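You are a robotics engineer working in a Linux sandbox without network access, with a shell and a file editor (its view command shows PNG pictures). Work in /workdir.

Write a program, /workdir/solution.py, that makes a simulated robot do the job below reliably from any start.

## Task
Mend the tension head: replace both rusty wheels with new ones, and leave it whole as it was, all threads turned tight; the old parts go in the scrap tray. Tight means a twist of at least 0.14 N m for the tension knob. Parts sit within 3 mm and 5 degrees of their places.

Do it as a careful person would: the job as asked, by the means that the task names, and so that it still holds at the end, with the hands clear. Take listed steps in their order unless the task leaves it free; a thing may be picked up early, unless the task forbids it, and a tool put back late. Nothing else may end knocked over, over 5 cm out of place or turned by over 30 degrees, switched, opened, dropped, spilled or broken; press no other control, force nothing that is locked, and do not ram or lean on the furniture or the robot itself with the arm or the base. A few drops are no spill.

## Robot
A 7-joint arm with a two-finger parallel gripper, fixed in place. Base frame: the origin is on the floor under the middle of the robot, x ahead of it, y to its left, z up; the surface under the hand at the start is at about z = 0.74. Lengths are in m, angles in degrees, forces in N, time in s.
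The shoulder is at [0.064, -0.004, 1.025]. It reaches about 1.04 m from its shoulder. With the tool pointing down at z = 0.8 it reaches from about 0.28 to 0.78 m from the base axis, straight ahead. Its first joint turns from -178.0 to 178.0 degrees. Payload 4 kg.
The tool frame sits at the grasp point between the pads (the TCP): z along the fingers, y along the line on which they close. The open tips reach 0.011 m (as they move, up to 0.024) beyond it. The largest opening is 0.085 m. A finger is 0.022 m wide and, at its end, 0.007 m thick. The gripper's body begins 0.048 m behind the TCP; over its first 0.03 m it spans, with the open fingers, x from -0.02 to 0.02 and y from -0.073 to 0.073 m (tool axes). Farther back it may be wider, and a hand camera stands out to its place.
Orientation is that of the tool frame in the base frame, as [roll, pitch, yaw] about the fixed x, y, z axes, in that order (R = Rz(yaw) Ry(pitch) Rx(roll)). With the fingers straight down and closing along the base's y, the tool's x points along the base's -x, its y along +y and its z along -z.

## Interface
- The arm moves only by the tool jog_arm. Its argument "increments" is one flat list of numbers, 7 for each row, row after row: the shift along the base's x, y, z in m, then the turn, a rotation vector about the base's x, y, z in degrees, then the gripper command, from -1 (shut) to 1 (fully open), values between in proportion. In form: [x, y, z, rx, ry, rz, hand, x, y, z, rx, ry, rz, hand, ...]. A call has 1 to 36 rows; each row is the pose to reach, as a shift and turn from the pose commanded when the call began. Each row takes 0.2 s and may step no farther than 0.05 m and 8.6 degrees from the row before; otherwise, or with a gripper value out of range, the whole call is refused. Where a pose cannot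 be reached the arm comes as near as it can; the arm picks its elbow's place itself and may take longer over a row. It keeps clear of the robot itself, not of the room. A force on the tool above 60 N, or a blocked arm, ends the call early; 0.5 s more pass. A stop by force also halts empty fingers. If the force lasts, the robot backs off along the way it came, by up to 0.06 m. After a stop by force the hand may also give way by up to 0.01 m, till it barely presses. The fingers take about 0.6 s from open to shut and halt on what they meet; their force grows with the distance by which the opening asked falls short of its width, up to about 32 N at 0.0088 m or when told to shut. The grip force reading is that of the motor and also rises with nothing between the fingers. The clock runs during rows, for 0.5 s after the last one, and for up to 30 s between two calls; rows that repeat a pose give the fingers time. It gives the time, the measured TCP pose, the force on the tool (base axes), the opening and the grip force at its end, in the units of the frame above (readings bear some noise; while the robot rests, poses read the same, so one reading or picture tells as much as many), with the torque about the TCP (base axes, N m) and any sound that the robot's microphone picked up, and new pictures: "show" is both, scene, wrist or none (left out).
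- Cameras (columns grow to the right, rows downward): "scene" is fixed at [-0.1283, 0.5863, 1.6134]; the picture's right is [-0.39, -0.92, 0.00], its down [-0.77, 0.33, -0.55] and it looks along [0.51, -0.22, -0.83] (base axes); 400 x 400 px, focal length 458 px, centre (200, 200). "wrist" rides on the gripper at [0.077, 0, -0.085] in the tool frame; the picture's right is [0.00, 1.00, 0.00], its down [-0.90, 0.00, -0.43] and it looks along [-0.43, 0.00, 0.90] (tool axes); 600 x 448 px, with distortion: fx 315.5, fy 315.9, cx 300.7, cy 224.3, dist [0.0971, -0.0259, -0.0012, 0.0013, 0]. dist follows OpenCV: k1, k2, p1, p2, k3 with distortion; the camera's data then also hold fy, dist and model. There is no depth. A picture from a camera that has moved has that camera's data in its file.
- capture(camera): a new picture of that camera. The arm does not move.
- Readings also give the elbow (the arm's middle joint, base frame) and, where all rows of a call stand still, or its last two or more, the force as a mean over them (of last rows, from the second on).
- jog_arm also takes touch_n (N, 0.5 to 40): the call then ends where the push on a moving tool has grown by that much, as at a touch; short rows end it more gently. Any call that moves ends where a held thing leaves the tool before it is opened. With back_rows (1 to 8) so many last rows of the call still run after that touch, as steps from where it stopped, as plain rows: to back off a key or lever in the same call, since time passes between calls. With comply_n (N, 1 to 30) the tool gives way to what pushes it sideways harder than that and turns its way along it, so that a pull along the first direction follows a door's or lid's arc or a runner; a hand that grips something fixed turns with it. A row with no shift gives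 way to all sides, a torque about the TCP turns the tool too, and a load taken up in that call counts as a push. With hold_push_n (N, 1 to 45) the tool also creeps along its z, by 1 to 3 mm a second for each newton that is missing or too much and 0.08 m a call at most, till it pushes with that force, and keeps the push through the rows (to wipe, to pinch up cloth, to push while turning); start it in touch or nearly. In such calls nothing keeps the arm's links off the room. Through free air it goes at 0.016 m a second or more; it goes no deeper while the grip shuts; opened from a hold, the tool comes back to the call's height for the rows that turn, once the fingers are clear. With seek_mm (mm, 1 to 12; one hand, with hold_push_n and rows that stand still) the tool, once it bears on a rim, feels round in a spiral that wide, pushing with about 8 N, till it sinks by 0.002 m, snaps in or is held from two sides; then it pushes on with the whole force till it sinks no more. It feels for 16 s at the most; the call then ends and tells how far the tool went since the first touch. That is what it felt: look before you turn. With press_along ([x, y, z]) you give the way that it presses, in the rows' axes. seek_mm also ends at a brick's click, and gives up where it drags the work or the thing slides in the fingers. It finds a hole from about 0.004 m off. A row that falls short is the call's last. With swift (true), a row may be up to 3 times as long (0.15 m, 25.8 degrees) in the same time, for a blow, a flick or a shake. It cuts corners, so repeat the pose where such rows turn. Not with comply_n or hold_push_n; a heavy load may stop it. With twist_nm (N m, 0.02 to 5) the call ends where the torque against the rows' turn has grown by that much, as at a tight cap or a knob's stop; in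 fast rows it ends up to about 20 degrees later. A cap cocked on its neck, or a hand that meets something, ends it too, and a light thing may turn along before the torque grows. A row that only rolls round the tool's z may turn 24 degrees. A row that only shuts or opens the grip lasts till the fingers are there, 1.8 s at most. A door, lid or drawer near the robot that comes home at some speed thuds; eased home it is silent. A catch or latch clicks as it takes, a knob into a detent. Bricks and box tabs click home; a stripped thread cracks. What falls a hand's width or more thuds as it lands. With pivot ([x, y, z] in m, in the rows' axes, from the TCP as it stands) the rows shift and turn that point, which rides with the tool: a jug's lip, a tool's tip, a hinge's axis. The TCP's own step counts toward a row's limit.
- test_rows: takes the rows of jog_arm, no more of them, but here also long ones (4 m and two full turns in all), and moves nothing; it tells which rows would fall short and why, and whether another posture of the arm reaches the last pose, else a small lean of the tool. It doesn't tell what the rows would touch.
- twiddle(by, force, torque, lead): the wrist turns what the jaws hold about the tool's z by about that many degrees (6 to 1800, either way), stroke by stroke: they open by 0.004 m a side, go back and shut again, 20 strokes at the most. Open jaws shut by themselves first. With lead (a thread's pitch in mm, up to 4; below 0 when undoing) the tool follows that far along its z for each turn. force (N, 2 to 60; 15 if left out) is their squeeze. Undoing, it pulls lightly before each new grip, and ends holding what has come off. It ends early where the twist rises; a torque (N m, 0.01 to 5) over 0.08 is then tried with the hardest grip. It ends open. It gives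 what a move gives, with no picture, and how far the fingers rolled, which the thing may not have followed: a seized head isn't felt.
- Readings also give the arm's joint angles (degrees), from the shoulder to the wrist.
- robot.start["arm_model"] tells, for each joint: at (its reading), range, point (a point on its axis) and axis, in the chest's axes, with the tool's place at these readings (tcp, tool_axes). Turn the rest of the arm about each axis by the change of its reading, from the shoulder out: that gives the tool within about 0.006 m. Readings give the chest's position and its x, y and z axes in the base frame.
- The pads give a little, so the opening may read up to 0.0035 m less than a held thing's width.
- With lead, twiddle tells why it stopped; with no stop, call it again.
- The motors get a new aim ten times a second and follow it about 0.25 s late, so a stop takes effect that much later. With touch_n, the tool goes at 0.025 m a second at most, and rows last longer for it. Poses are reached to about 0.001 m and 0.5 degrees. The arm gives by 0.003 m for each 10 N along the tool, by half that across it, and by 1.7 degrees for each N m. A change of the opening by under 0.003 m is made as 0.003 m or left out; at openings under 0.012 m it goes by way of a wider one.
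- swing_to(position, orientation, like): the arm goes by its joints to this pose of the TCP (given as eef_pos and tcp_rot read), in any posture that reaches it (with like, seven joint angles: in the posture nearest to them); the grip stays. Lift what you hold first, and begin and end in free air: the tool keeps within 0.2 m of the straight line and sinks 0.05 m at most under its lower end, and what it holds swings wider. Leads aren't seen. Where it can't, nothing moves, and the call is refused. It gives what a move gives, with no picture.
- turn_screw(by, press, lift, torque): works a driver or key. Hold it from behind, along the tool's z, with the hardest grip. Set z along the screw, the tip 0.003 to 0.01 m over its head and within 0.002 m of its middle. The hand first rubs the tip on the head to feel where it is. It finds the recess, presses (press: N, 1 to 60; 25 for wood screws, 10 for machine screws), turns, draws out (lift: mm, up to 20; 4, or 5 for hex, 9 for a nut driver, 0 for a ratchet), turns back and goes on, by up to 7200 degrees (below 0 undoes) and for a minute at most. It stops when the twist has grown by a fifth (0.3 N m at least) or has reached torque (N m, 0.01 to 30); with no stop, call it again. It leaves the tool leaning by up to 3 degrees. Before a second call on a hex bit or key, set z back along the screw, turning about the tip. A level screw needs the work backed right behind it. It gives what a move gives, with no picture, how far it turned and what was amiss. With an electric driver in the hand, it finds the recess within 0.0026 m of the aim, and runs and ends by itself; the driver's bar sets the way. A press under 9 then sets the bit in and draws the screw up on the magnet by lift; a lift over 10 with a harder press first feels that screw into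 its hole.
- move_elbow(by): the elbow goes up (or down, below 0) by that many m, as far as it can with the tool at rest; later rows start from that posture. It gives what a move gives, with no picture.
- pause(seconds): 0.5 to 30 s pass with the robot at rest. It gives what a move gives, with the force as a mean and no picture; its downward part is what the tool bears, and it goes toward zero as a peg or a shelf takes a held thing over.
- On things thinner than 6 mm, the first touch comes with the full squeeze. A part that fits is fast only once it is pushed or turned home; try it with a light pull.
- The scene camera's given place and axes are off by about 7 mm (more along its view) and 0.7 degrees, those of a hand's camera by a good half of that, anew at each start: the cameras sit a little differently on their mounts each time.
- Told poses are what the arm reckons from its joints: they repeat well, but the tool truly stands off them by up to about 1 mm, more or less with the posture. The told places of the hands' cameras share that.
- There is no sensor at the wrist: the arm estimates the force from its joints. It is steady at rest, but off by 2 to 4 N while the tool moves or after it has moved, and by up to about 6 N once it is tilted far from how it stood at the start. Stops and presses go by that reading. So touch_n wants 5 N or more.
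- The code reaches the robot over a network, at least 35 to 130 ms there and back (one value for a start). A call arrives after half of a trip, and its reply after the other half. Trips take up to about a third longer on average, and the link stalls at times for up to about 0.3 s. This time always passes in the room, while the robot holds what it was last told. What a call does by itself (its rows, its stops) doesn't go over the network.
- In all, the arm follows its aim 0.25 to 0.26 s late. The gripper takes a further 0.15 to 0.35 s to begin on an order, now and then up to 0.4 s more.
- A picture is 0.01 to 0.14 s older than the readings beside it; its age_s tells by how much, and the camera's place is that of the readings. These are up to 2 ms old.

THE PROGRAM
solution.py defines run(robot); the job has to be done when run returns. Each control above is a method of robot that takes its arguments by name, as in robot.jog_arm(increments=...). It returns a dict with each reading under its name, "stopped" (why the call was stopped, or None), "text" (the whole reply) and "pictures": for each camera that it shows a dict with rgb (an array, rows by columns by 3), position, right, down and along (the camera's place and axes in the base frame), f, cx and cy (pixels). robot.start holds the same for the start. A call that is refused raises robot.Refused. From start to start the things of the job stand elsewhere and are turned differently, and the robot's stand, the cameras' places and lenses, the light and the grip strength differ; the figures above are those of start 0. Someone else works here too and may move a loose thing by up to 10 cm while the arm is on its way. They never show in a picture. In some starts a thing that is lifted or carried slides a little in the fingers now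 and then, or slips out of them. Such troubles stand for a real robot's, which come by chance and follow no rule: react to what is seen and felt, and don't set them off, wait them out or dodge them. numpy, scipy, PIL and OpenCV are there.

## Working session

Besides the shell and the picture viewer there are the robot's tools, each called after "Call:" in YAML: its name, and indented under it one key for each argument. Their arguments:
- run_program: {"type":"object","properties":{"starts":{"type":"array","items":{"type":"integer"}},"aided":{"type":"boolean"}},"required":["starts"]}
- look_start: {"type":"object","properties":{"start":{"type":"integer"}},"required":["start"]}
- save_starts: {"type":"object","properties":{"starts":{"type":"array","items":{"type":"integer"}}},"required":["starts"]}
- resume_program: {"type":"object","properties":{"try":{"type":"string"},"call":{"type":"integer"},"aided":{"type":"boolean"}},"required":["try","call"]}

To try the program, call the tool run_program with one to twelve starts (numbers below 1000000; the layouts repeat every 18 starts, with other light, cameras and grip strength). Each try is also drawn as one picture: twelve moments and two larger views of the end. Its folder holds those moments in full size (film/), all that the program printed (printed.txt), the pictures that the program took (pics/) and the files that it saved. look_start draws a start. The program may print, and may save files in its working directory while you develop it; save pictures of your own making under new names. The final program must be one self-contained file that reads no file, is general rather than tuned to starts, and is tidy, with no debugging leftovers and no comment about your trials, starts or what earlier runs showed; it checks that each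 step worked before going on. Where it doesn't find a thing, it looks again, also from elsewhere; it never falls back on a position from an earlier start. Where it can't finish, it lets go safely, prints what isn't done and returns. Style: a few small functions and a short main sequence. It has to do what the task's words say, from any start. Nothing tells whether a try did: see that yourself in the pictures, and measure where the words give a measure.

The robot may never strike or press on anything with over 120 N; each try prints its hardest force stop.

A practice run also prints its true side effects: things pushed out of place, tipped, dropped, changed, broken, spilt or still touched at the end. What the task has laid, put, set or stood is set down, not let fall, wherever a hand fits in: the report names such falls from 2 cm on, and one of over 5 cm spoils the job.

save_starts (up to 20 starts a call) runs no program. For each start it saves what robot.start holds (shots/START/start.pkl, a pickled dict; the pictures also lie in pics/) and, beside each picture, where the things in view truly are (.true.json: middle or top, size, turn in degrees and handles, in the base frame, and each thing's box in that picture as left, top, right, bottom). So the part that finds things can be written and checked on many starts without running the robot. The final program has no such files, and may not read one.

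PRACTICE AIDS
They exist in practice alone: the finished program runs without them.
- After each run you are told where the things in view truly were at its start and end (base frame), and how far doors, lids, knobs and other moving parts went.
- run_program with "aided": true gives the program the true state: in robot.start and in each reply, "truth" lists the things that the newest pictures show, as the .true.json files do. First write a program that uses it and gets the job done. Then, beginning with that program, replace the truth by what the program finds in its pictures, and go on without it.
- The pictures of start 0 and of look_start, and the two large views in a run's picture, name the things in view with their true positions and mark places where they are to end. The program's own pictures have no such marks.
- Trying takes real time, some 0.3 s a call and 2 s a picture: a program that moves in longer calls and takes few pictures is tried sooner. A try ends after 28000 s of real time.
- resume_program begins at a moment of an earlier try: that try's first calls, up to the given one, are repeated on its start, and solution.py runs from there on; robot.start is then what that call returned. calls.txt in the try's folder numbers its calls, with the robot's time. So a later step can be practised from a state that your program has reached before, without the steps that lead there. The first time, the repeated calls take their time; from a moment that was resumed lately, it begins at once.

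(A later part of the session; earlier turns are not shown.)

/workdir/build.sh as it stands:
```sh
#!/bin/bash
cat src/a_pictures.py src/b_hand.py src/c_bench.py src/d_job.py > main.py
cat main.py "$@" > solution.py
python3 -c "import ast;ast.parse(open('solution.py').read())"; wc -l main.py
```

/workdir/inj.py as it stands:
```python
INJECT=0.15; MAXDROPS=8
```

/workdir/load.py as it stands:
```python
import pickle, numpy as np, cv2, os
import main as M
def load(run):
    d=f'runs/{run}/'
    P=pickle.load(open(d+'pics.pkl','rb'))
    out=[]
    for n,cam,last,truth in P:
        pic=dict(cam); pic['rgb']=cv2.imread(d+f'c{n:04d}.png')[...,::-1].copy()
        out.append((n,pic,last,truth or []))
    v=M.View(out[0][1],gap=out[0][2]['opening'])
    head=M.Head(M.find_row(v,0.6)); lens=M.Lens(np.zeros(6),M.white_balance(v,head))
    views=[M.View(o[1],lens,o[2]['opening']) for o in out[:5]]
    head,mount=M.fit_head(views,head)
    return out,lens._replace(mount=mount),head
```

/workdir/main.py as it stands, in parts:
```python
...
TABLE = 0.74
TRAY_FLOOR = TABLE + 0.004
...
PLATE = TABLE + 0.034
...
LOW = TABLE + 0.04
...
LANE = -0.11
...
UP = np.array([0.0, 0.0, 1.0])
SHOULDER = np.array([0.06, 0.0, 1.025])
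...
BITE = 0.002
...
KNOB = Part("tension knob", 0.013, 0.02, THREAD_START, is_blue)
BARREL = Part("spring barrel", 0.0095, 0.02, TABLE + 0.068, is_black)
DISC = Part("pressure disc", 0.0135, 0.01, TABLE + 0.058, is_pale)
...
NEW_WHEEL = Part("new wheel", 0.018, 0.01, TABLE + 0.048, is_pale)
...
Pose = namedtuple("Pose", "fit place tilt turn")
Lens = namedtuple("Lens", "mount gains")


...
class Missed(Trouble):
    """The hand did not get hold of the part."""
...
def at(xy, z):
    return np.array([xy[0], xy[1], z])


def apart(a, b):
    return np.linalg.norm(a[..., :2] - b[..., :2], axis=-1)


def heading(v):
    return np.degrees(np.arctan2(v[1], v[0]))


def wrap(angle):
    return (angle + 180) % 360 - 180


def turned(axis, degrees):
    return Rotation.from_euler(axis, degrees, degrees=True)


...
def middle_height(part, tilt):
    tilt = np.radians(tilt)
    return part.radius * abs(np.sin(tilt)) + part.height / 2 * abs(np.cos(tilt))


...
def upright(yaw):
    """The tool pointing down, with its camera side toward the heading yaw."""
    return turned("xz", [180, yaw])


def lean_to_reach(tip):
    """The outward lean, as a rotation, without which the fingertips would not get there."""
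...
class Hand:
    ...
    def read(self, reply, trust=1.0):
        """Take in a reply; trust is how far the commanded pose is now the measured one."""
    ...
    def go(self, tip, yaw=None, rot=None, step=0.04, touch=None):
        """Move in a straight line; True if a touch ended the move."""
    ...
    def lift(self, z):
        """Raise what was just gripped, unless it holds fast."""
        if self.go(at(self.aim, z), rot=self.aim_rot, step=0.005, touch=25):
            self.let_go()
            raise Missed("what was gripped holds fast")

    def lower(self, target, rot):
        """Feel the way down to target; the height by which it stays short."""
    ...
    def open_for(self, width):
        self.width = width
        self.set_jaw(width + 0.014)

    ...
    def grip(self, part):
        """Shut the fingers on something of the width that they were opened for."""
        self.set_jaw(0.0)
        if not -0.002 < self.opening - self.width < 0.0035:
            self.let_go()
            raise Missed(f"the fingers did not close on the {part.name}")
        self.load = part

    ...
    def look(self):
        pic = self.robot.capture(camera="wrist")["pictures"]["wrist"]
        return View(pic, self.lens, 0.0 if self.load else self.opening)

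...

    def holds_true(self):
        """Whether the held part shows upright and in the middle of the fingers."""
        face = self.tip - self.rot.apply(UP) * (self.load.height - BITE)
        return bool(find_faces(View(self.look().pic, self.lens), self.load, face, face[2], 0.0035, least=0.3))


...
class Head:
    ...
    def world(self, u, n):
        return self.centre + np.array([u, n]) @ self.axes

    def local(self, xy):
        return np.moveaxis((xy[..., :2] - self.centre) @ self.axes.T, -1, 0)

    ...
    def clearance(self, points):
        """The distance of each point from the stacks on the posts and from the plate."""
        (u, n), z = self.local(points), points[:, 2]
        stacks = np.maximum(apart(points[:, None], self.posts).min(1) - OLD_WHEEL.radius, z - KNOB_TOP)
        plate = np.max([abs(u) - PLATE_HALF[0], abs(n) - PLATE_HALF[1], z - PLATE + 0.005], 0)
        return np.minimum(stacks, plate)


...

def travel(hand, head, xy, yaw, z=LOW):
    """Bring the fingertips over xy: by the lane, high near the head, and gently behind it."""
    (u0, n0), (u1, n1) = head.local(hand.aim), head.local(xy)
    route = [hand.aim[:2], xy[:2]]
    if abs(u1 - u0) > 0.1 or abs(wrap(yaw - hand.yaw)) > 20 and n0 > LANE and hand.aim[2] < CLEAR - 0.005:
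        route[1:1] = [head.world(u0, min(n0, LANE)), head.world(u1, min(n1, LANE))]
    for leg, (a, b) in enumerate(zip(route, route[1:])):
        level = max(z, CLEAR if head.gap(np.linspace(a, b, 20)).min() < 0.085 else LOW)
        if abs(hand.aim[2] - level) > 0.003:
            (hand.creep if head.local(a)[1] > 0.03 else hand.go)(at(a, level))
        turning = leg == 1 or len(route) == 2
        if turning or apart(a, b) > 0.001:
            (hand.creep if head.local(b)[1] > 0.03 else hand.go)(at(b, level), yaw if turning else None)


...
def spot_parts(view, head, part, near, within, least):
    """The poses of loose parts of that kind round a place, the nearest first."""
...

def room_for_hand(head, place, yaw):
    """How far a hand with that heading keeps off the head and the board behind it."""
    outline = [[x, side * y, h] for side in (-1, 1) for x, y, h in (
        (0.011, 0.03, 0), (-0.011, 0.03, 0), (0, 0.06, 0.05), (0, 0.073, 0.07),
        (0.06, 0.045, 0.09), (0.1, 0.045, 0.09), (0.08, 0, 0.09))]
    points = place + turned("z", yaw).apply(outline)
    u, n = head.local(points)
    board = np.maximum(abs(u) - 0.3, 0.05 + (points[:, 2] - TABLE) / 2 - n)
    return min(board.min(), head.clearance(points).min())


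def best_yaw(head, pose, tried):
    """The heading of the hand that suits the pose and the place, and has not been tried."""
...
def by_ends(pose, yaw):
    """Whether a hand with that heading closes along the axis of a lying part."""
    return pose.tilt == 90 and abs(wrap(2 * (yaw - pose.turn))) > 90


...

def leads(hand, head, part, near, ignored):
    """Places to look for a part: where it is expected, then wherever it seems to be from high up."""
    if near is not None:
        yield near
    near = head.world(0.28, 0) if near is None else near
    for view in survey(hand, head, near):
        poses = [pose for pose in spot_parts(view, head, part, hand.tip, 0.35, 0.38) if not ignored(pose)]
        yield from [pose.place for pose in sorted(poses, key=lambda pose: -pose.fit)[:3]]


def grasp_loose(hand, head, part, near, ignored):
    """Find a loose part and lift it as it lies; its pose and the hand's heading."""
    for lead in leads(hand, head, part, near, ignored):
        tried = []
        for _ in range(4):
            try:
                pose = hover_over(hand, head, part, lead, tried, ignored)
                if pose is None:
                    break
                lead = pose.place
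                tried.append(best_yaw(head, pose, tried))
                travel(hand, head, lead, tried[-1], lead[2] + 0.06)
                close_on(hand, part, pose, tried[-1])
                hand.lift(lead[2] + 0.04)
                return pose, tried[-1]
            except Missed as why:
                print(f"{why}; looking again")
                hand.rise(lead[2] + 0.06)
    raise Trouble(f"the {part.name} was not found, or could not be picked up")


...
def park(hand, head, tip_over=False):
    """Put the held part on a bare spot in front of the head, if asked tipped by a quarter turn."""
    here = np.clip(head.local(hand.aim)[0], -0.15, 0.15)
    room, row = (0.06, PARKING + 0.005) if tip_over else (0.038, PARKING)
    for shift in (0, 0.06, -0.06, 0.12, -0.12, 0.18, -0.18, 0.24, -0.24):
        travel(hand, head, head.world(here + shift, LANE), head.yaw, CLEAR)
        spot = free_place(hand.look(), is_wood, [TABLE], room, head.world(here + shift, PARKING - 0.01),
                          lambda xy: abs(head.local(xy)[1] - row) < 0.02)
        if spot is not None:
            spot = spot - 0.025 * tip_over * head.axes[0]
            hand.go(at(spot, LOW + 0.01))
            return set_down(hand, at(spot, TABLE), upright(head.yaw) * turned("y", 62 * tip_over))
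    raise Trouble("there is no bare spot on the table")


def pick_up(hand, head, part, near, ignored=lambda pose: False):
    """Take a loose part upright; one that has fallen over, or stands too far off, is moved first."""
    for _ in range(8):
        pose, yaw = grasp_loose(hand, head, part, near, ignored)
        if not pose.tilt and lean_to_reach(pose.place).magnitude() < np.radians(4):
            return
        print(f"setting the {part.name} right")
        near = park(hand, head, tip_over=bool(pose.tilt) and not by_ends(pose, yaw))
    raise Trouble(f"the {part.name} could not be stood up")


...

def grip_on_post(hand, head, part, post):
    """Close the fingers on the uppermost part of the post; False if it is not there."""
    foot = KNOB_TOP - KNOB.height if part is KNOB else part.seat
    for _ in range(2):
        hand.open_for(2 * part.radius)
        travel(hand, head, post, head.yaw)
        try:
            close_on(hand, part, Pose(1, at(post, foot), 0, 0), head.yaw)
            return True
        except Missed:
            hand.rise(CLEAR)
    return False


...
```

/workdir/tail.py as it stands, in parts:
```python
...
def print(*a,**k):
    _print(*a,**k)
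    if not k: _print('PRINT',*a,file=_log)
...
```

View /workdir/m.png

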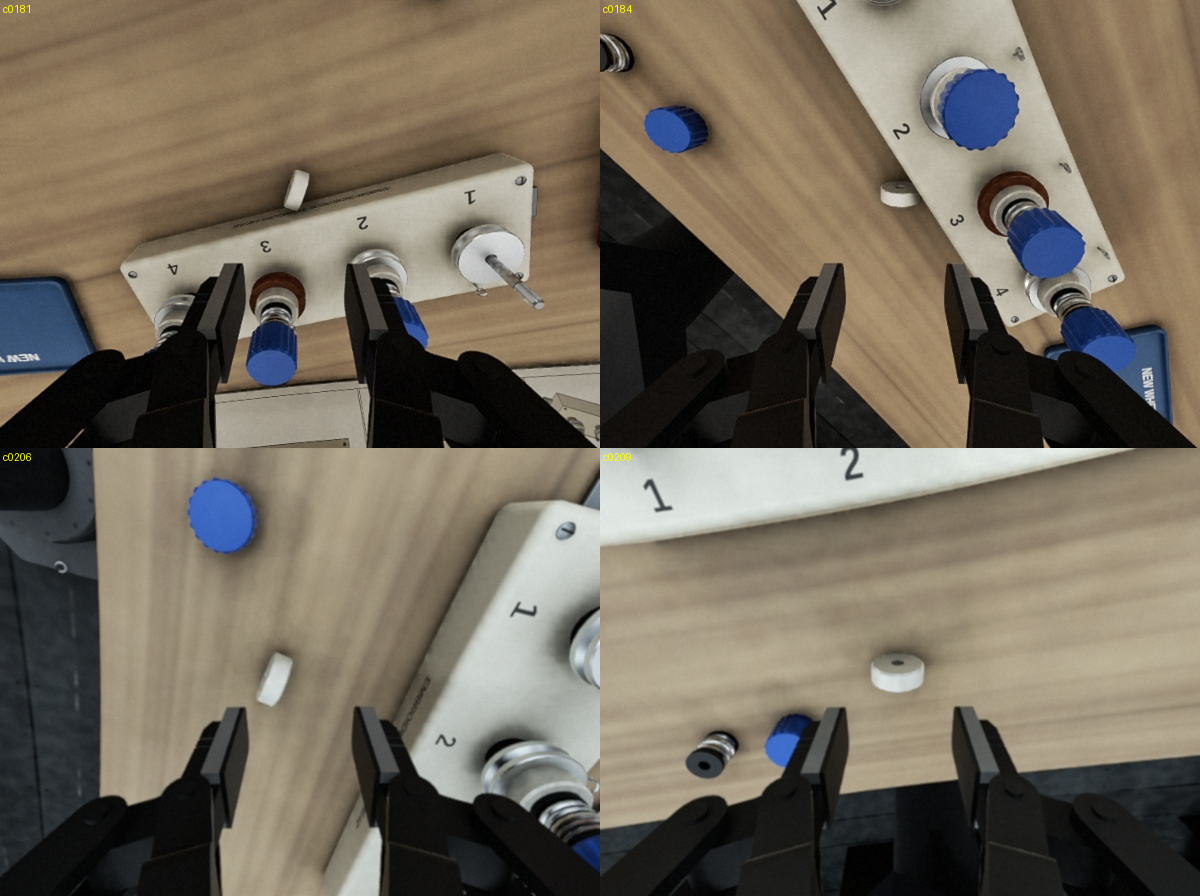

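```bash
cd /workdir; cp -r src src_v2; python3 - <<'E'
import re
def sub(path, old, new):
    s=open(path).read(); assert s.count(old)==1,(path,old,s.count(old)); open(path,'w').write(s.replace(old,new))
A,B,C,D=('src/'+n+'.py' for n in ('a_pictures','b_hand','c_bench','d_job'))
import glob
def where(t):
    return [p for p in (A,B,C,D) if t in open(p).read()][0]
sub(A,'''Lens = namedtuple("Lens", "mount gains")
''','''# A way to take it: the hand's heading, and how far the fingers stand off its middle along that heading.
Grasp = namedtuple("Grasp", "yaw shift")
Lens = namedtuple("Lens", "mount gains")
''')
sub(where('def holds_true'),'face[2], 0.0035, least=0.3','face[2], 0.005, least=0.3')
P=where('def room_for_hand'); s=open(P).read()
a=s.index('def room_for_hand'); b=s.index('def leads(')
s=s[:a]+'''def by_ends(pose, grasp):
    """Whether the fingers close along the axis of a lying part."""
    return pose.tilt == 90 and abs(wrap(2 * (grasp.yaw - pose.turn))) > 90


def grip_width(part, pose, grasp):
    return part.height if by_ends(pose, grasp) else 2 * part.radius


def grip_place(pose, grasp):
    return pose.place + turned("z", grasp.yaw).apply([grasp.shift, 0, 0])


def room_for_hand(head, part, pose, grasp):
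    """How far the opened hand keeps off the head and the board behind it."""
    finger = grip_width(part, pose, grasp) / 2 + 0.014
    outline = [[x, side * y, h] for side in (-1, 1) for x, y, h in (
        (0.011, finger, 0), (-0.011, finger, 0), (0, finger + 0.028, 0.045), (0, 0.07, 0.07),
        (0.06, 0.045, 0.09), (0.1, 0.045, 0.09), (0.08, 0, 0.09))]
    points = grip_place(pose, grasp) + turned("z", grasp.yaw).apply(outline)
    u, n = head.local(points)
    board = np.maximum(abs(u) - 0.314, 0.036 + (points[:, 2] - TABLE) / 2 - n)
    return min(board.min(), head.clearance(points).min())


def best_grasp(head, part, pose, tried):
    """The grasp that suits the pose and the place, and is unlike those tried."""
    azimuth, lean = heading(pose.place - SHOULDER), lean_to_reach(pose.place).magnitude()

    def merit(grasp):
        slant = lean * abs(np.sin(np.radians(grasp.yaw - azimuth)))
        failed = sum(1 + (grasp.shift == other.shift) for other in tried
                     if abs(wrap(2 * (grasp.yaw - other.yaw))) < 89)
        return (min(room_for_hand(head, part, pose, grasp), 0.006) - 0.1 * slant - 0.005 * failed
                - 0.003 * by_ends(pose, grasp) - 0.25 * abs(grasp.shift) - 5e-6 * abs(wrap(grasp.yaw - head.yaw)))

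    every = {0: 15, 180: 15, 90: 90}.get(pose.tilt, 180)
    yaws = (head.yaw if every == 15 else pose.turn) + np.arange(0, 360, every)
    return max((Grasp(yaw, shift) for yaw in yaws if abs(wrap(yaw - azimuth)) < 165
                for shift in (0, -0.008, 0.008)), key=merit)


def hover_over(hand, head, part, near, ignored):
    """The pose of the part as it shows from just above near, or None after looks from two sides."""
    found, tried = None, []
    hand.open_for(2 * part.radius)
    for _ in range(3):
        grasp = best_grasp(head, part, Pose(0, near, 0, 0), tried)
        travel(hand, head, near, grasp.yaw, near[2] + 0.06)
        poses = [pose for pose in spot_parts(hand.look(), head, part, near, 0.1, 0.42) if not ignored(pose)]
        if poses and apart(poses[0].place, near) < 0.015:
            return poses[0]
        if poses:
            found, near = poses[0], poses[0].place
        elif found or tried:
            break
        else:
            tried.append(grasp)
    return found


def close_on(hand, part, pose, grasp):
    """Go down round a part and grip it."""
    hand.open_for(grip_width(part, pose, grasp))
    place = grip_place(pose, grasp)
    rot = lean_to_reach(place) * upright(grasp.yaw)
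    slant = 0.025 * abs(rot.apply([0, 1, 0])[2]) + 0.011 * abs(rot.apply([1, 0, 0])[2])
    middle = middle_height(part, pose.tilt)
    target = place + UP * (slant + (middle - 0.006 if pose.tilt % 180 else BITE))
    touched = hand.go(place + UP * (2 * middle + slant + 0.008), rot=rot, step=0.005, touch=8)
    if touched or hand.lower(target, rot) > 0.003:
        raise Missed(f"the fingers did not get down round the {part.name}")
    hand.grip(part)


'''+s[b:]
open(P,'w').write(s)
sub(P,'''    """Find a loose part and lift it as it lies; its pose and the hand's heading."""''','''    """Find a loose part and lift it as it lies; its pose and the grasp."""''')
sub(P,'''                pose = hover_over(hand, head, part, lead, tried, ignored)
                if pose is None:
                    break
                lead = pose.place
                tried.append(best_yaw(head, pose, tried))
                travel(hand, head, lead, tried[-1], lead[2] + 0.06)
                close_on(hand, part, pose, tried[-1])
                hand.lift(lead[2] + 0.04)
                return pose, tried[-1]
''','''                pose = hover_over(hand, head, part, lead, ignored)
                if pose is None:
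                    break
                lead, grasp = pose.place, best_grasp(head, part, pose, tried)
                tried.append(grasp)
                travel(hand, head, grip_place(pose, grasp), grasp.yaw, lead[2] + 0.06)
                close_on(hand, part, pose, grasp)
                hand.lift(lead[2] + 0.04)
                return pose, grasp
''')
sub(P,'''            hand.go(at(spot, LOW + 0.01))
''','''            hand.go(at(hand.aim, LOW + 0.01))
            hand.go(at(spot, LOW + 0.01))
''')
sub(P,'''    """Take a loose part upright; one that has fallen over, or stands too far off, is moved first."""
    for _ in range(8):
        pose, yaw = grasp_loose(hand, head, part, near, ignored)
        if not pose.tilt and lean_to_reach(pose.place).magnitude() < np.radians(4):
            return
        print(f"setting the {part.name} right")
        near = park(hand, head, tip_over=bool(pose.tilt) and not by_ends(pose, yaw))
''','''    """Take a loose part upright; one that has fallen over, or is hard to get at, is moved first."""
    for _ in range(8):
        pose, grasp = grasp_loose(hand, head, part, near, ignored)
        if not pose.tilt and not grasp.shift and lean_to_reach(pose.place).magnitude() < np.radians(4):
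            return
        print(f"setting the {part.name} right")
        near = park(hand, head, tip_over=bool(pose.tilt) and not grasp.shift and not by_ends(pose, grasp))
''')
sub(where('def travel('),'''    (u0, n0), (u1, n1) = head.local(hand.aim), head.local(xy)
    route =''','''    (u0, n0), (u1, n1) = head.local(hand.aim), head.local(xy)
    if hand.load and n0 < LANE - 0.01:
        hand.go(at(head.world(u0, LANE), hand.aim[2]))
        n0 = LANE
    route =''')
sub(where('def grip_on_post'),'close_on(hand, part, Pose(1, at(post, foot), 0, 0), head.yaw)','close_on(hand, part, Pose(1, at(post, foot), 0, 0), Grasp(head.yaw, 0))')
E
./build.sh tail.py inj.py; grep -n "best_yaw" main.py
python3 - <<'E'
from load import *
from main import *
import time
out,lens,head=load('018_start0')
def seq(part,u,n,z,tilt,turn):
    pose=Pose(1,at(head.world(u,n),z),tilt,head.facing+turn); tried=[]; o=[]
    for _ in range(4):
        g=best_grasp(head,part,pose,tried); tried.append(g); o.append(f"{wrap(g.yaw-head.facing):.0f}/{g.shift*1000:.0f}{'E' if by_ends(pose,g) else ''}({room_for_hand(head,part,pose,g)*1000:.0f})")
    print(part.name,u,n,tilt,turn,*o)
t=time.time()
seq(DISC,0.005,-0.06,TABLE,90,55)
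seq(DISC,0.005,-0.0575,TABLE,90,90)
seq(DISC,0.005,-0.05,TABLE,90,0)
seq(DISC,0.005,-0.056,TABLE,90,30)
seq(DISC,0.005,-0.058,TABLE,0,0)
seq(NEW_WHEEL,0.005,-0.062,TABLE,0,0)
seq(NEW_WHEEL,0.005,-0.062,TABLE,90,80)
seq(KNOB,0.005,-0.058,TABLE,90,80)
seq(KNOB,0.005,-0.056,TABLE,90,10)
seq(BARREL,0.005,-0.054,TABLE,90,80)
seq(DISC,0.005,-0.15,TABLE,0,0)
seq(DISC,0.005,-0.15,TABLE,90,20)
seq(DISC,0.005,-0.09,TABLE,0,0)
seq(NEW_WHEEL,0.25,0.0,TRAY_FLOOR,0,0)
seq(NEW_WHEEL,0.25,0.05,TRAY_FLOOR,0,0)
seq(NEW_WHEEL,0.22,0.03,TRAY_FLOOR,0,0)
seq(NEW_WHEEL,0.3,-0.05,TRAY_FLOOR,0,0)
seq(DISC,0.0,-0.03,PLATE,0,0)
seq(DISC,0.034,-0.034,PLATE,0,0)
seq(KNOB,0.0,0.0,PLATE,0,0)
print((time.time()-t)/80)
E
```

```text
990 main.py
pressure disc 0.005 -0.06 90 55 145/8E(3) 55/-8(-8) 145/0E(-4) -125/8(-8)
pressure disc 0.005 -0.0575 90 90 0/8E(-6) 90/0(-14) 0/0E(-11) 90/-8(-14)
pressure disc 0.005 -0.05 90 0 0/0(-6) 90/0E(-13) 0/0(-6) 90/-8E(-13)
pressure disc 0.005 -0.056 90 30 -150/8(-4) 120/0E(-12) 30/0(-11) -150/8(-4)
pressure disc 0.005 -0.058 0 0 165/8(4) -150/8(-2) 165/8(4) 90/0(-14)
new wheel 0.005 -0.062 0 0 165/8(7) -150/8(-1) 165/0(-1) 165/8(7)
new wheel 0.005 -0.062 90 80 170/8E(12) 170/0E(4) 170/8E(12) 80/0(-15)
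tension knob 0.005 -0.058 90 80 -10/0E(-8) 80/0(-14) -10/8E(-9) 80/-8(-13)
tension knob 0.005 -0.056 90 10 10/0(-6) 10/0(-6) 100/0E(-14) 100/8E(-12)
spring barrel 0.005 -0.054 90 80 -10/0E(-5) 80/0(-15) -10/0E(-5) 80/-8(-14)
pressure disc 0.005 -0.15 0 0 90/0(41) 135/0(57) 45/0(29) 0/0(32)
pressure disc 0.005 -0.15 90 20 20/0(28) 110/0E(41) 20/-8(33) 110/-8E(41)
pressure disc 0.005 -0.09 0 0 90/0(16) 135/0(16) -150/0(18) 90/-8(11)
new wheel 0.25 0.0 0 0 135/0(8) -180/0(27) -135/0(8) 90/0(1)
new wheel 0.25 0.05 0 0 -180/8(-15) -180/8(-15) -180/0(-23) 135/8(-37)
new wheel 0.22 0.03 0 0 -180/8(5) -180/8(5) -180/0(-3) 135/8(-17)
new wheel 0.3 -0.05 0 0 90/0(51) 135/0(58) 45/0(30) -180/0(77)
pressure disc 0.0 -0.03 0 0 90/0(5) 0/-8(5) 105/-8(5) 0/0(2)
pressure disc 0.034 -0.034 0 0 0/0(5) 165/8(5) 45/-8(-2) 90/0(-5)
tension knob 0.0 0.0 0 0 90/0(5) 90/-8(5) 45/0(-5) 135/0(-5)
0.0029477149248123167
```

```bash
cd /workdir; python3 - <<'E'
import pickle
s=pickle.load(open('shots/0/start.pkl','rb'))
m=s['arm_model']; print(m.keys() if isinstance(m,dict) else m)
for j in m['joints']: print(j['at'],j['range'])
E
cat runs/01[78]_start*/trace.txt | grep -o "j=[^ ]*" | cut -d, -f2 | sort -n | sed -n '1,3p;$p'; grep -h "^> close_on new wheel" runs/01[78]_start*/trace.txt | head -20
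```

```text
dict_keys(['at', 'range', 'point', 'axis', 'slides', 'tcp', 'tool_axes'])
-157.8
-157.6
-156.2
168.0
> close_on new wheel <0.74 [0.5565, 0.3453, 0.744] t0 h0> 240.4741
> close_on new wheel <0.72 [0.592, 0.2744, 0.744] t0 h0> 135.4741
> close_on new wheel <0.73 [0.5876, 0.1334, 0.744] t0 h0> 134.5826
> close_on new wheel <0.72 [0.3818, 0.3371, 0.74] t0 h0> 134.5826
> close_on new wheel <0.73 [0.6647, 0.1123, 0.744] t0 h0> 134.5826
> close_on new wheel <0.73 [0.6096, 0.038, 0.744] t0 h0> 134.8495
> close_on new wheel <0.71 [0.6883, 0.0234, 0.744] t0 h0> 134.8495
> close_on new wheel <0.77 [0.5773, 0.4114, 0.744] t0 h0> 239.6471
> close_on new wheel <0.76 [0.6486, 0.3741, 0.744] t0 h0> 314.6471
> close_on new wheel <0.74 [0.3201, 0.3317, 0.74] t0 h0> 134.6471
> close_on new wheel <0.72 [0.5867, 0.2128, 0.744] t0 h0> 149.6799
> close_on new wheel <0.70 [0.5878, 0.2125, 0.744] t0 h0> 164.6799
> close_on new wheel <0.79 [0.6114, 0.2698, 0.744] t0 h0> 135.2036
> close_on new wheel <0.75 [0.5489, 0.3196, 0.744] t0 h0> 135.2036
> close_on new wheel <0.75 [0.5793, 0.3158, 0.744] t0 h0> 165.2036
> close_on new wheel <0.73 [0.5429, 0.3108, 0.744] t0 h0> 135.2622
> close_on new wheel <0.71 [0.5689, 0.2353, 0.744] t0 h0> 135.2622
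> close_on new wheel <1.00 [0.3893, 0.4846, 0.788] t0 h0> 135.2622
> close_on new wheel <1.00 [0.3893, 0.4846, 0.788] t0 h0> 135.2622
> close_on new wheel <0.70 [0.3452, 0.437, 0.74] t0 h0> 210.2622Traceback (most recent call last):
  File "<stdin>", line 4, in <module>
KeyError: 'joints'
```

```bash
cd /workdir; python3 - <<'E'
import pickle
s=pickle.load(open('shots/0/start.pkl','rb'))
m=s['arm_model']; print(m['at'],m['range'])
E
grep -h -B1 -A6 "^> close_on new wheel <0.70 \[0.5878" runs/01[78]_start*/trace.txt | cut -c1-220; grep -h  -A5 "^> close_on new wheel <0.72 \[0.5867" runs/01[78]_start*/trace.txt | cut -c1-260
```

```text
[45.12, 14.94, -5.16, 83.24, 1.33, 81.89, 129.73] [[-175.0, 175.0], [-126.0, 126.0], [-175.0, 175.0], [2.0, 145.0], [-175.0, 175.0], [-117.0, 117.0], [-175.0, 175.0]]
   #127 jog_arm t=418.9 p=[0.5882, 0.212, 0.8278] r=[-180.0, -0.3, 164.9] F=[-0.5, -0.6, 0.1] Mz=-0.09 w=0.0489 j=75.2,116.3
> close_on new wheel <0.70 [0.5878, 0.2125, 0.744] t0 h0> 164.6799
   #128 jog_arm t=419.6 p=[0.5883, 0.2121, 0.8279] r=[-180.0, -0.3, 164.9] F=[-0.6, -0.6, 0.1] Mz=-0.11 w=0.0489 j=75.2,116.3
   #129 jog_arm{'touch_n': 8} t=422.0 p=[0.5883, 0.2129, 0.7853] r=[-179.9, 0.1, 164.9] F=[0.0, -0.4, 1.2] Mz=-0.01 w=0.0489 j=77.3,113.7
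   #130 jog_arm{'touch_n': 6} t=423.9 p=[0.5883, 0.2123, 0.7703] r=[-179.9, 0.2, 164.9] F=[0.1, -0.2, 0.7] Mz=-0.07 w=0.0489 j=77.8,113.1
   #131 jog_arm t=425.1 p=[0.5883, 0.2123, 0.7702] r=[-179.9, 0.2, 164.9] F=[0.1, -0.1, 0.8] Mz=-0.07 w=0.0381 j=77.8,113.1
< close_on None
   #132 jog_arm{'touch_n': 25} t=427.2 p=[0.5878, 0.2124, 0.8084] r=[-179.9, 0.2, 164.8] F=[-0.6, -0.1, 0.0] Mz=-0.23 w=0.0381 j=76.7,114.5
> close_on new wheel <0.72 [0.5867, 0.2128, 0.744] t0 h0> 149.6799
   #115 jog_arm t=401.3 p=[0.5871, 0.2131, 0.8282] r=[179.9, 0.1, 149.6] F=[-1.3, -0.5, -0.6] Mz=-0.05 w=0.0504 j=76.0,102.1
   #116 jog_arm{'touch_n': 8} t=403.7 p=[0.5859, 0.2126, 0.7853] r=[179.9, 0.1, 149.6] F=[-1.5, 0.0, 0.0] Mz=0.04 w=0.0504 j=78.0,100.5
   #117 jog_arm{'touch_n': 6} t=405.6 p=[0.5864, 0.213, 0.77] r=[179.9, 0.1, 149.6] F=[-1.1, 0.5, 1.3] Mz=-0.08 w=0.0504 j=78.3,100.0
   #118 jog_arm t=407.3 p=[0.5863, 0.213, 0.77] r=[180.0, 0.1, 149.6] F=[-1.1, 0.4, 1.3] Mz=-0.06 w=0.0375 j=78.3,100.0
< close_on None
```

Call:
run_program:
  starts: [0,5,6,10,11,12,13,14]
  aided: true

```text
start 0: the program ran to its end; ended at 1682 s after 582 calls; force stops 0; side effects: none; picture: runs/019_start0/film.png
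truly, at the start (base frame, m): tension wheel middle [0.588, 0.211, 0.749], turned -148.0 degrees; pressure disc middle [0.331, 0.475, 0.803], turned -45.0 degrees; spring barrel middle [0.331, 0.475, 0.818], turned -45.0 degrees; tension wheel middle [0.379, 0.427, 0.793], turned -45.0 degrees; pressure disc middle [0.379, 0.427, 0.803], turned -45.0 degrees; spring barrel middle [0.379, 0.427, 0.818], turned -45.0 degrees; tension wheel middle [0.631, 0.144, 0.749], turned -148.0 degrees; pressure disc middle [0.427, 0.379, 0.803], turned -45.0 degrees; spring barrel middle [0.427, 0.379, 0.818], turned -45.0 degrees; tension wheel middle [0.475, 0.331, 0.793], turned -45.0 degrees; pressure disc middle [0.475, 0.331, 0.803], turned -45.0 degrees; spring barrel middle [0.475, 0.331, 0.818], turned -45.0 degrees; tension knob middle [0.331, 0.475, 0.838], turned -45.0 degrees; tension knob middle [0.379, 0.427, 0.838], turned -45.0 degrees; tension knob middle [0.427, 0.379, 0.838], turned -45.0 degrees; tension knob middle [0.475, 0.331, 0.838], turned -45.0 degrees
truly, at the end (base frame, m): tension wheel middle [0.331, 0.476, 0.793], turned -143.0 degrees; pressure disc middle [0.331, 0.475, 0.803], turned -45.0 degrees; spring barrel middle [0.331, 0.475, 0.818], turned -45.0 degrees; tension wheel middle [0.379, 0.427, 0.793], turned -45.0 degrees; pressure disc middle [0.379, 0.427, 0.803], turned -45.0 degrees; spring barrel middle [0.379, 0.427, 0.818], turned -45.0 degrees; tension wheel middle [0.427, 0.379, 0.793], turned -154.0 degrees; pressure disc middle [0.427, 0.379, 0.803], turned -45.0 degrees; spring barrel middle [0.427, 0.379, 0.818], turned -60.0 degrees; tension wheel middle [0.475, 0.331, 0.793], turned -45.0 degrees; pressure disc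 middle [0.475, 0.331, 0.803], turned -45.0 degrees; spring barrel middle [0.475, 0.331, 0.818], turned -45.0 degrees; tension knob middle [0.331, 0.475, 0.839], turned -45.0 degrees; tension knob middle [0.379, 0.427, 0.838], turned -45.0 degrees; tension knob middle [0.427, 0.379, 0.838], turned -46.0 degrees; tension knob middle [0.475, 0.331, 0.838], turned -45.0 degrees
DROP rusty wheel call 100
the rusty wheel slipped out; trying again
DROP new wheel call 138
the new wheel slipped out; trying again
the fingers did not close on the pressure disc; looking again
DROP pressure disc call 188
the pressure disc slipped out; trying again
DROP pressure disc call 342
the pressure disc slipped out; trying again
DROP rusty wheel call 387
the rusty wheel slipped out; trying again
DROP rusty wheel call 406
the rusty wheel slipped out; trying again
DROP pressure disc call 478
DROP spring barrel call 494
the spring barrel slipped out; trying again
both wheels are replaced

start 5: the program ran to its end; ended at 1721 s after 555 calls; force stops 0; side effects: none; picture: runs/019_start5/film.png
truly, at the start (base frame, m): tension wheel middle [0.659, 0.24, 0.749], turned -99.0 degrees; pressure disc middle [0.437, 0.511, 0.803], turned -45.0 degrees; tension wheel middle [0.485, 0.463, 0.793], turned -45.0 degrees; pressure disc middle [0.485, 0.463, 0.803], turned -45.0 degrees; tension wheel middle [0.738, 0.228, 0.749], turned -99.0 degrees; pressure disc middle [0.533, 0.414, 0.803], turned -45.0 degrees; tension wheel middle [0.581, 0.366, 0.793], turned -45.0 degrees; pressure disc middle [0.581, 0.366, 0.803], turned -45.0 degrees; spring barrel middle [0.581, 0.366, 0.818], turned -45.0 degrees; tension knob middle [0.437, 0.511, 0.838], turned -45.0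 degrees; tension knob middle [0.485, 0.463, 0.838], turned -45.0 degrees; tension knob middle [0.533, 0.414, 0.838], turned -45.0 degrees; tension knob middle [0.581, 0.366, 0.838], turned -45.0 degrees; rusty wheel middle [0.437, 0.511, 0.793], turned -45.0 degrees; rusty wheel middle [0.533, 0.414, 0.793], turned -45.0 degrees; tension scrap top [0.311, 0.636, 0.744], turned -45.0 degrees
truly, at the end (base frame, m): tension wheel middle [0.533, 0.414, 0.793], turned -98.0 degrees; pressure disc middle [0.437, 0.511, 0.803], turned -44.0 degrees; tension wheel middle [0.485, 0.463, 0.793], turned -45.0 degrees; pressure disc middle [0.485, 0.463, 0.803], turned -45.0 degrees; tension wheel middle [0.437, 0.51, 0.793], turned 171.0 degrees; pressure disc middle [0.533, 0.414, 0.803], turned -45.0 degrees; spring barrel middle [0.533, 0.414, 0.818], turned -44.0 degrees; tension wheel middle [0.581, 0.366, 0.793], turned -45.0 degrees; pressure disc middle [0.581, 0.366, 0.803], turned -45.0 degrees; spring barrel middle [0.581, 0.366, 0.818], turned -45.0 degrees; tension knob middle [0.437, 0.511, 0.838], turned -45.0 degrees; tension knob middle [0.485, 0.463, 0.838], turned -45.0 degrees; tension knob middle [0.533, 0.414, 0.838], turned -48.0 degrees; tension knob middle [0.581, 0.366, 0.838], turned -45.0 degrees; rusty wheel middle [0.295, 0.619, 0.749], turned -45.0 degrees; rusty wheel middle [0.293, 0.674, 0.749], turned -58.0 degrees
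DROP spring barrel call 172
DROP spring barrel call 176
taking a new hold of the spring barrel
DROP spring barrel call 204
the spring barrel slipped out; trying again
DROP tension knob call 310
the tension knob slipped out; trying again
DROP spring barrel call 340
the spring barrel slipped out; trying again
DROP spring barrel call 353
the spring barrel slipped out; trying again
DROP rusty wheel call 416
the rusty wheel slipped out; trying again
DROP new wheel call 455
the new wheel slipped out; trying again
both wheels are replaced

start 6: the program ran to its end; ended at 1695 s after 562 calls; force stops 0; side effects: none; picture: runs/019_start6/film.png
truly, at the start (base frame, m): tension wheel middle [0.528, 0.305, 0.749], turned -122.0 degrees; pressure disc middle [0.225, 0.511, 0.803], turned -45.0 degrees; spring barrel middle [0.225, 0.511, 0.818], turned -45.0 degrees; tension wheel middle [0.273, 0.463, 0.793], turned -45.0 degrees; pressure disc middle [0.273, 0.463, 0.803], turned -45.0 degrees; spring barrel middle [0.273, 0.463, 0.818], turned -45.0 degrees; tension wheel middle [0.596, 0.262, 0.749], turned -122.0 degrees; pressure disc middle [0.321, 0.414, 0.803], turned -45.0 degrees; spring barrel middle [0.321, 0.414, 0.818], turned -45.0 degrees; tension wheel middle [0.369, 0.366, 0.793], turned -45.0 degrees; pressure disc middle [0.369, 0.366, 0.803], turned -45.0 degrees; spring barrel middle [0.369, 0.366, 0.818], turned -45.0 degrees; tension knob middle [0.225, 0.511, 0.838], turned -45.0 degrees; tension knob middle [0.273, 0.463, 0.838], turned -45.0 degrees; tension knob middle [0.321, 0.414, 0.838], turned -45.0 degrees; tension knob middle [0.369, 0.366, 0.838], turned -45.0 degrees
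truly, at the end (base frame, m): tension wheel middle [0.225, 0.511, 0.793], turned -37.0 degrees; pressure disc middle [0.224, 0.511, 0.803], turned -45.0 degrees; spring barrel middle [0.225, 0.511, 0.818], turned -60.0 degrees; tension wheel middle [0.273, 0.463, 0.793], turned -45.0 degrees; pressure disc middle [0.273, 0.463, 0.803], turned -45.0 degrees; spring barrel middle [0.273, 0.463, 0.818], turned -45.0 degrees; tension wheel middle [0.32, 0.415, 0.793], turned 62.0 degrees; pressure disc middle [0.321, 0.415, 0.803], turned -45.0 degrees; spring barrel middle [0.321, 0.415, 0.818], turned -98.0 degrees; tension wheel middle [0.369, 0.366, 0.793], turned -45.0 degrees; pressure disc middle [0.369, 0.366, 0.803], turned -45.0 degrees; spring barrel middle [0.369, 0.366, 0.818], turned -45.0 degrees; tension knob middle [0.225, 0.511, 0.838], turned -46.0 degrees; tension knob middle [0.273, 0.463, 0.838], turned -45.0 degrees; tension knob middle [0.321, 0.414, 0.839], turned 100.0 degrees; tension knob middle [0.369, 0.366, 0.838], turned -45.0 degrees
DROP spring barrel call 56
the spring barrel slipped out; trying again
setting the new wheel right
DROP new wheel call 143
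the new wheel slipped out; trying again
DROP new wheel call 161
the new wheel slipped out; trying again
DROP tension knob call 274
the tension knob slipped out; trying again
DROP spring barrel call 302
the spring barrel slipped out; trying again
setting the spring barrel right
DROP spring barrel call 322
the spring barrel slipped out; trying again
setting the spring barrel right
DROP spring barrel call 342
the spring barrel slipped out; trying again
setting the spring barrel right
DROP rusty wheel call 426
the rusty wheel slipped out; trying again
both wheels are replaced

start 10: the program ran to its end; ended at 1935 s after 733 calls; force stops 0; side effects: none; picture: runs/019_start10/film.png
truly, at the start (base frame, m): tension wheel middle [0.7, 0.143, 0.749], turned -140.0 degrees; pressure disc middle [0.402, 0.405, 0.803], turned -45.0 degrees; spring barrel middle [0.402, 0.405, 0.818], turned -45.0 degrees; tension wheel middle [0.45, 0.356, 0.793], turned -45.0 degrees; pressure disc middle [0.45, 0.356, 0.803], turned -45.0 degrees; spring barrel middle [0.45, 0.356, 0.818], turned -45.0 degrees; tension wheel middle [0.752, 0.082, 0.749], turned -140.0 degrees; pressure disc middle [0.498, 0.308, 0.803], turned -45.0 degrees; spring barrel middle [0.498, 0.308, 0.818], turned -45.0 degrees; tension wheel middle [0.546, 0.26, 0.793], turned -45.0 degrees; pressure disc middle [0.546, 0.26, 0.803], turned -45.0 degrees; spring barrel middle [0.546, 0.26, 0.818], turned -45.0 degrees; tension knob middle [0.402, 0.405, 0.838], turned -45.0 degrees; tension knob middle [0.45, 0.356, 0.838], turned -45.0 degrees; tension knob middle [0.498, 0.308, 0.838], turned -45.0 degrees; tension knob middle [0.546, 0.26, 0.838], turned -45.0 degrees
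truly, at the end (base frame, m): tension wheel middle [0.401, 0.404, 0.793], turned 113.0 degrees; pressure disc middle [0.401, 0.404, 0.803], turned -47.0 degrees; spring barrel middle [0.401, 0.405, 0.818], turned -134.0 degrees; tension wheel middle [0.45, 0.356, 0.793], turned -45.0 degrees; pressure disc middle [0.45, 0.356, 0.803], turned -45.0 degrees; spring barrel middle [0.45, 0.356, 0.818], turned -45.0 degrees; tension wheel middle [0.497, 0.308, 0.793], turned -140.0 degrees; pressure disc middle [0.497, 0.308, 0.803], turned -46.0 degrees; spring barrel middle [0.497, 0.308, 0.818], turned -45.0 degrees; tension wheel middle [0.546, 0.26, 0.793], turned -45.0 degrees; pressure disc middle [0.546, 0.26, 0.803], turned -45.0 degrees; spring barrel middle [0.546, 0.26, 0.818], turned -45.0 degrees; tension knob middle [0.402, 0.405, 0.839], turned -171.0 degrees; tension knob middle [0.45, 0.356, 0.838], turned -45.0 degrees; tension knob middle [0.498, 0.308, 0.838], turned -46.0 degrees; tension knob middle [0.546, 0.26, 0.838], turned -45.0 degrees
DROP tension knob call 41
the tension knob slipped out; trying again
setting the tension knob right
DROP tension knob call 64
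setting the tension knob right
DROP tension knob call 85
the tension knob slipped out; trying again
setting the tension knob right
setting the tension knob right
DROP tension knob call 122
the tension knob slipped out; trying again
setting the tension knob right
setting the tension knob right
setting the tension knob right
DROP spring barrel call 236
the spring barrel slipped out; trying again
setting the spring barrel right
DROP spring barrel call 257
the spring barrel slipped out; trying again
setting the spring barrel right
setting the spring barrel right
DROP spring barrel call 295
the spring barrel slipped out; trying again
setting the spring barrel right
setting the spring barrel right
DROP spring barrel call 356
the spring barrel slipped out; trying again
both wheels are replaced

start 11: the program ran to its end; ended at 1602 s after 520 calls; force stops 0; side effects: none; picture: runs/019_start11/film.png
truly, at the start (base frame, m): tension wheel middle [0.66, 0.166, 0.749], turned -110.0 degrees; pressure disc middle [0.402, 0.475, 0.803], turned -45.0 degrees; spring barrel middle [0.402, 0.475, 0.818], turned -45.0 degrees; tension wheel middle [0.45, 0.427, 0.793], turned -45.0 degrees; pressure disc middle [0.45, 0.427, 0.803], turned -45.0 degrees; spring barrel middle [0.45, 0.427, 0.818], turned -45.0 degrees; tension wheel middle [0.735, 0.139, 0.749], turned -110.0 degrees; pressure disc middle [0.498, 0.379, 0.803], turned -45.0 degrees; spring barrel middle [0.498, 0.379, 0.818], turned -45.0 degrees; tension wheel middle [0.546, 0.331, 0.793], turned -45.0 degrees; pressure disc middle [0.546, 0.331, 0.803], turned -45.0 degrees; spring barrel middle [0.546, 0.331, 0.818], turned -45.0 degrees; tension knob middle [0.402, 0.475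, 0.838], turned -45.0 degrees; tension knob middle [0.45, 0.427, 0.838], turned -45.0 degrees; tension knob middle [0.498, 0.379, 0.838], turned -45.0 degrees; tension knob middle [0.546, 0.331, 0.838], turned -45.0 degrees
truly, at the end (base frame, m): tension wheel middle [0.498, 0.379, 0.793], turned -117.0 degrees; pressure disc middle [0.402, 0.475, 0.803], turned -46.0 degrees; tension wheel middle [0.45, 0.427, 0.793], turned -45.0 degrees; pressure disc middle [0.45, 0.427, 0.803], turned -45.0 degrees; tension wheel middle [0.402, 0.476, 0.793], turned -92.0 degrees; pressure disc middle [0.498, 0.379, 0.803], turned -45.0 degrees; spring barrel middle [0.498, 0.379, 0.818], turned -46.0 degrees; tension wheel middle [0.546, 0.331, 0.793], turned -45.0 degrees; pressure disc middle [0.546, 0.331, 0.803], turned -45.0 degrees; spring barrel middle [0.546, 0.331, 0.818], turned -45.0 degrees; tension knob middle [0.402, 0.475, 0.839], turned -46.0 degrees; tension knob middle [0.45, 0.427, 0.838], turned -45.0 degrees; tension knob middle [0.498, 0.379, 0.839], turned -43.0 degrees; tension knob middle [0.546, 0.331, 0.838], turned -45.0 degrees; rusty wheel middle [0.264, 0.576, 0.749], turned -137.0 degrees; rusty wheel middle [0.25, 0.632, 0.749], turned -46.0 degrees
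the rusty wheel slipped out; trying again
setting the rusty wheel right
DROP new wheel call 167
the new wheel slipped out; trying again
the fingers did not get down round the new wheel; looking again
DROP new wheel call 193
the new wheel slipped out; trying again
DROP spring barrel call 242
the spring barrel slipped out; trying again
DROP rusty wheel call 394
the rusty wheel slipped out; trying again
both wheels are replaced

start 12: the program ran to its end; ended at 1721 s after 588 calls; force stops 0; side effects: none; picture: runs/019_start12/film.png
truly, at the start (base frame, m): tension wheel middle [0.65, 0.267, 0.749], turned -137.0 degrees; pressure disc middle [0.331, 0.475, 0.803], turned -45.0 degrees; tension wheel middle [0.379, 0.427, 0.793], turned -45.0 degrees; pressure disc middle [0.379, 0.427, 0.803], turned -45.0 degrees; tension wheel middle [0.705, 0.208, 0.749], turned -137.0 degrees; pressure disc middle [0.427, 0.379, 0.803], turned -45.0 degrees; tension wheel middle [0.475, 0.331, 0.793], turned -45.0 degrees; pressure disc middle [0.475, 0.331, 0.803], turned -45.0 degrees; tension knob middle [0.331, 0.475, 0.838], turned -45.0 degrees; tension knob middle [0.379, 0.427, 0.838], turned -45.0 degrees; tension knob middle [0.427, 0.379, 0.838], turned -45.0 degrees; tension knob middle [0.475, 0.331, 0.838], turned -45.0 degrees; rusty wheel middle [0.331, 0.475, 0.793], turned -45.0 degrees; rusty wheel middle [0.427, 0.379, 0.793], turned -45.0 degrees; tension scrap top [0.205, 0.601, 0.744], turned -45.0 degrees; spares tray middle [0.685, 0.244, 0.744], turned -47.0 degrees
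truly, at the end (base frame, m): tension wheel middle [0.331, 0.476, 0.793], turned 92.0 degrees; pressure disc middle [0.331, 0.475, 0.803], turned -45.0 degrees; tension wheel middle [0.379, 0.427, 0.793], turned -45.0 degrees; pressure disc middle [0.379, 0.427, 0.803], turned -45.0 degrees; tension wheel middle [0.427, 0.379, 0.793], turned 89.0 degrees; pressure disc middle [0.427, 0.379, 0.803], turned -45.0 degrees; spring barrel middle [0.428, 0.379, 0.818], turned -112.0 degrees; tension wheel middle [0.475, 0.331, 0.793], turned -45.0 degrees; pressure disc middle [0.475, 0.331, 0.803], turned -45.0 degrees; spring barrel middle [0.475, 0.331, 0.818], turned -45.0 degrees; tension knob middle [0.331, 0.475, 0.839], turned -45.0 degrees; tension knob middle [0.379, 0.427, 0.838], turned -45.0 degrees; tension knob middle [0.427, 0.379, 0.838], turned -46.0 degrees; tension knob middle [0.475, 0.331, 0.838], turned -45.0 degrees; rusty wheel middle [0.191, 0.58, 0.749], turned -45.0 degrees; rusty wheel middle [0.187, 0.638, 0.749], turned -45.0 degrees
setting the new wheel right
DROP new wheel call 145
the new wheel slipped out; trying again
DROP new wheel call 161
the new wheel slipped out; trying again
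DROP new wheel call 177
the new wheel slipped out; trying again
DROP spring barrel call 227
taking a new hold of the spring barrel
DROP tension knob call 295
DROP spring barrel call 363
the spring barrel slipped out; trying again
DROP spring barrel call 376
the spring barrel slipped out; trying again
the fingers did not get down round the spring barrel; looking again
DROP spring barrel call 406
the spring barrel slipped out; trying again
both wheels are replaced

start 13: the program ran to its end; ended at 1788 s after 637 calls; force stops 0; side effects: none; picture: runs/019_start13/film.png
truly, at the start (base frame, m): tension wheel middle [0.442, 0.191, 0.749], turned -130.0 degrees; pressure disc middle [0.331, 0.475, 0.803], turned -45.0 degrees; spring barrel middle [0.331, 0.475, 0.818], turned -45.0 degrees; tension wheel middle [0.379, 0.427, 0.793], turned -45.0 degrees; pressure disc middle [0.379, 0.427, 0.803], turned -45.0 degrees; spring barrel middle [0.379, 0.427, 0.818], turned -45.0 degrees; tension wheel middle [0.503, 0.139, 0.749], turned -130.0 degrees; pressure disc middle [0.427, 0.379, 0.803], turned -45.0 degrees; spring barrel middle [0.427, 0.379, 0.818], turned -45.0 degrees; tension wheel middle [0.475, 0.331, 0.793], turned -45.0 degrees; pressure disc middle [0.475, 0.331, 0.803], turned -45.0 degrees; spring barrel middle [0.475, 0.331, 0.818], turned -45.0 degrees; tension knob middle [0.331, 0.475, 0.838], turned -45.0 degrees; tension knob middle [0.379, 0.427, 0.838], turned -45.0 degrees; tension knob middle [0.427, 0.379, 0.838], turned -45.0 degrees; tension knob middle [0.475, 0.331, 0.838], turned -45.0 degrees
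truly, at the end (base frame, m): tension wheel middle [0.427, 0.379, 0.793], turned -129.0 degrees; pressure disc middle [0.331, 0.475, 0.803], turned -45.0 degrees; spring barrel middle [0.33, 0.475, 0.818], turned -131.0 degrees; tension wheel middle [0.379, 0.427, 0.793], turned -45.0 degrees; pressure disc middle [0.379, 0.427, 0.803], turned -45.0 degrees; spring barrel middle [0.379, 0.427, 0.818], turned -45.0 degrees; tension wheel middle [0.33, 0.475, 0.793], turned -130.0 degrees; pressure disc middle [0.427, 0.379, 0.803], turned -120.0 degrees; spring barrel middle [0.427, 0.379, 0.818], turned -46.0 degrees; tension wheel middle [0.475, 0.331, 0.793], turned -45.0 degrees; pressure disc middle [0.475, 0.331, 0.803], turned -45.0 degrees; spring barrel middle [0.475, 0.331, 0.818], turned -45.0 degrees; tension knob middle [0.331, 0.475, 0.839], turned -1.0 degrees; tension knob middle [0.379, 0.427, 0.838], turned -45.0 degrees; tension knob middle [0.427, 0.379, 0.839], turned -45.0 degrees; tension knob middle [0.475, 0.331, 0.838], turned -45.0 degrees
DROP spring barrel call 55
the spring barrel slipped out; trying again
DROP spring barrel call 66
the spring barrel slipped out; trying again
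the fingers did not get down round the spring barrel; looking again
DROP pressure disc call 111
the pressure disc slipped out; trying again
DROP rusty wheel call 156
the rusty wheel slipped out; trying again
the tension knob slipped out; trying again
setting the tension knob right
DROP tension knob call 265
the tension knob slipped out; trying again
setting the tension knob right
setting the tension knob right
setting the tension knob right
DROP tension knob call 349
the tension knob slipped out; trying again
DROP pressure disc call 457
the pressure disc slipped out; trying again
DROP rusty wheel call 503
the rusty wheel slipped out; trying again
both wheels are replaced

start 14: the program ran to its end; ended at 1804 s after 598 calls; force stops 0; side effects: none; picture: runs/019_start14/film.png
truly, at the start (base frame, m): tension wheel middle [0.451, 0.281, 0.749], turned -133.0 degrees; pressure disc middle [0.402, 0.546, 0.803], turned -45.0 degrees; tension wheel middle [0.45, 0.498, 0.793], turned -45.0 degrees; pressure disc middle [0.45, 0.498, 0.803], turned -45.0 degrees; spring barrel middle [0.45, 0.498, 0.818], turned -45.0 degrees; tension wheel middle [0.509, 0.226, 0.749], turned -133.0 degrees; pressure disc middle [0.498, 0.45, 0.803], turned -45.0 degrees; spring barrel middle [0.498, 0.45, 0.818], turned -45.0 degrees; tension wheel middle [0.546, 0.402, 0.793], turned -45.0 degrees; pressure disc middle [0.546, 0.402, 0.803], turned -45.0 degrees; spring barrel middle [0.546, 0.402, 0.818], turned -45.0 degrees; tension knob middle [0.402, 0.546, 0.838], turned -45.0 degrees; tension knob middle [0.45, 0.498, 0.838], turned -45.0 degrees; tension knob middle [0.498, 0.45, 0.838], turned -45.0 degrees; tension knob middle [0.546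, 0.402, 0.838], turned -45.0 degrees; rusty wheel middle [0.402, 0.546, 0.793], turned -45.0 degrees
truly, at the end (base frame, m): tension wheel middle [0.497, 0.45, 0.793], turned -131.0 degrees; pressure disc middle [0.401, 0.546, 0.803], turned -44.0 degrees; tension wheel middle [0.45, 0.498, 0.793], turned -45.0 degrees; pressure disc middle [0.45, 0.498, 0.803], turned -45.0 degrees; tension wheel middle [0.402, 0.546, 0.793], turned -133.0 degrees; pressure disc middle [0.497, 0.45, 0.803], turned -45.0 degrees; spring barrel middle [0.498, 0.449, 0.818], turned -115.0 degrees; tension wheel middle [0.546, 0.402, 0.793], turned -45.0 degrees; pressure disc middle [0.546, 0.402, 0.803], turned -45.0 degrees; spring barrel middle [0.546, 0.402, 0.818], turned -45.0 degrees; tension knob middle [0.402, 0.546, 0.839], turned 3.0 degrees; tension knob middle [0.45, 0.498, 0.838], turned -45.0 degrees; tension knob middle [0.498, 0.45, 0.839], turned -45.0 degrees; tension knob middle [0.546, 0.402, 0.838], turned -45.0 degrees; rusty wheel middle [0.26, 0.644, 0.749], turned -45.0 degrees; rusty wheel middle [0.246, 0.693, 0.749], turned -45.0 degrees
DROP tension knob call 38
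the tension knob slipped out; trying again
DROP pressure disc call 85
the pressure disc slipped out; trying again
DROP pressure disc call 97
the pressure disc slipped out; trying again
DROP spring barrel call 202
the spring barrel slipped out; trying again
setting the spring barrel right
DROP spring barrel call 232
the spring barrel slipped out; trying again
setting the spring barrel right
setting the spring barrel right
DROP tension knob call 362
the tension knob slipped out; trying again
DROP tension knob call 382
DROP spring barrel call 395
the spring barrel slipped out; trying again
setting the spring barrel right
both wheels are replaced
```

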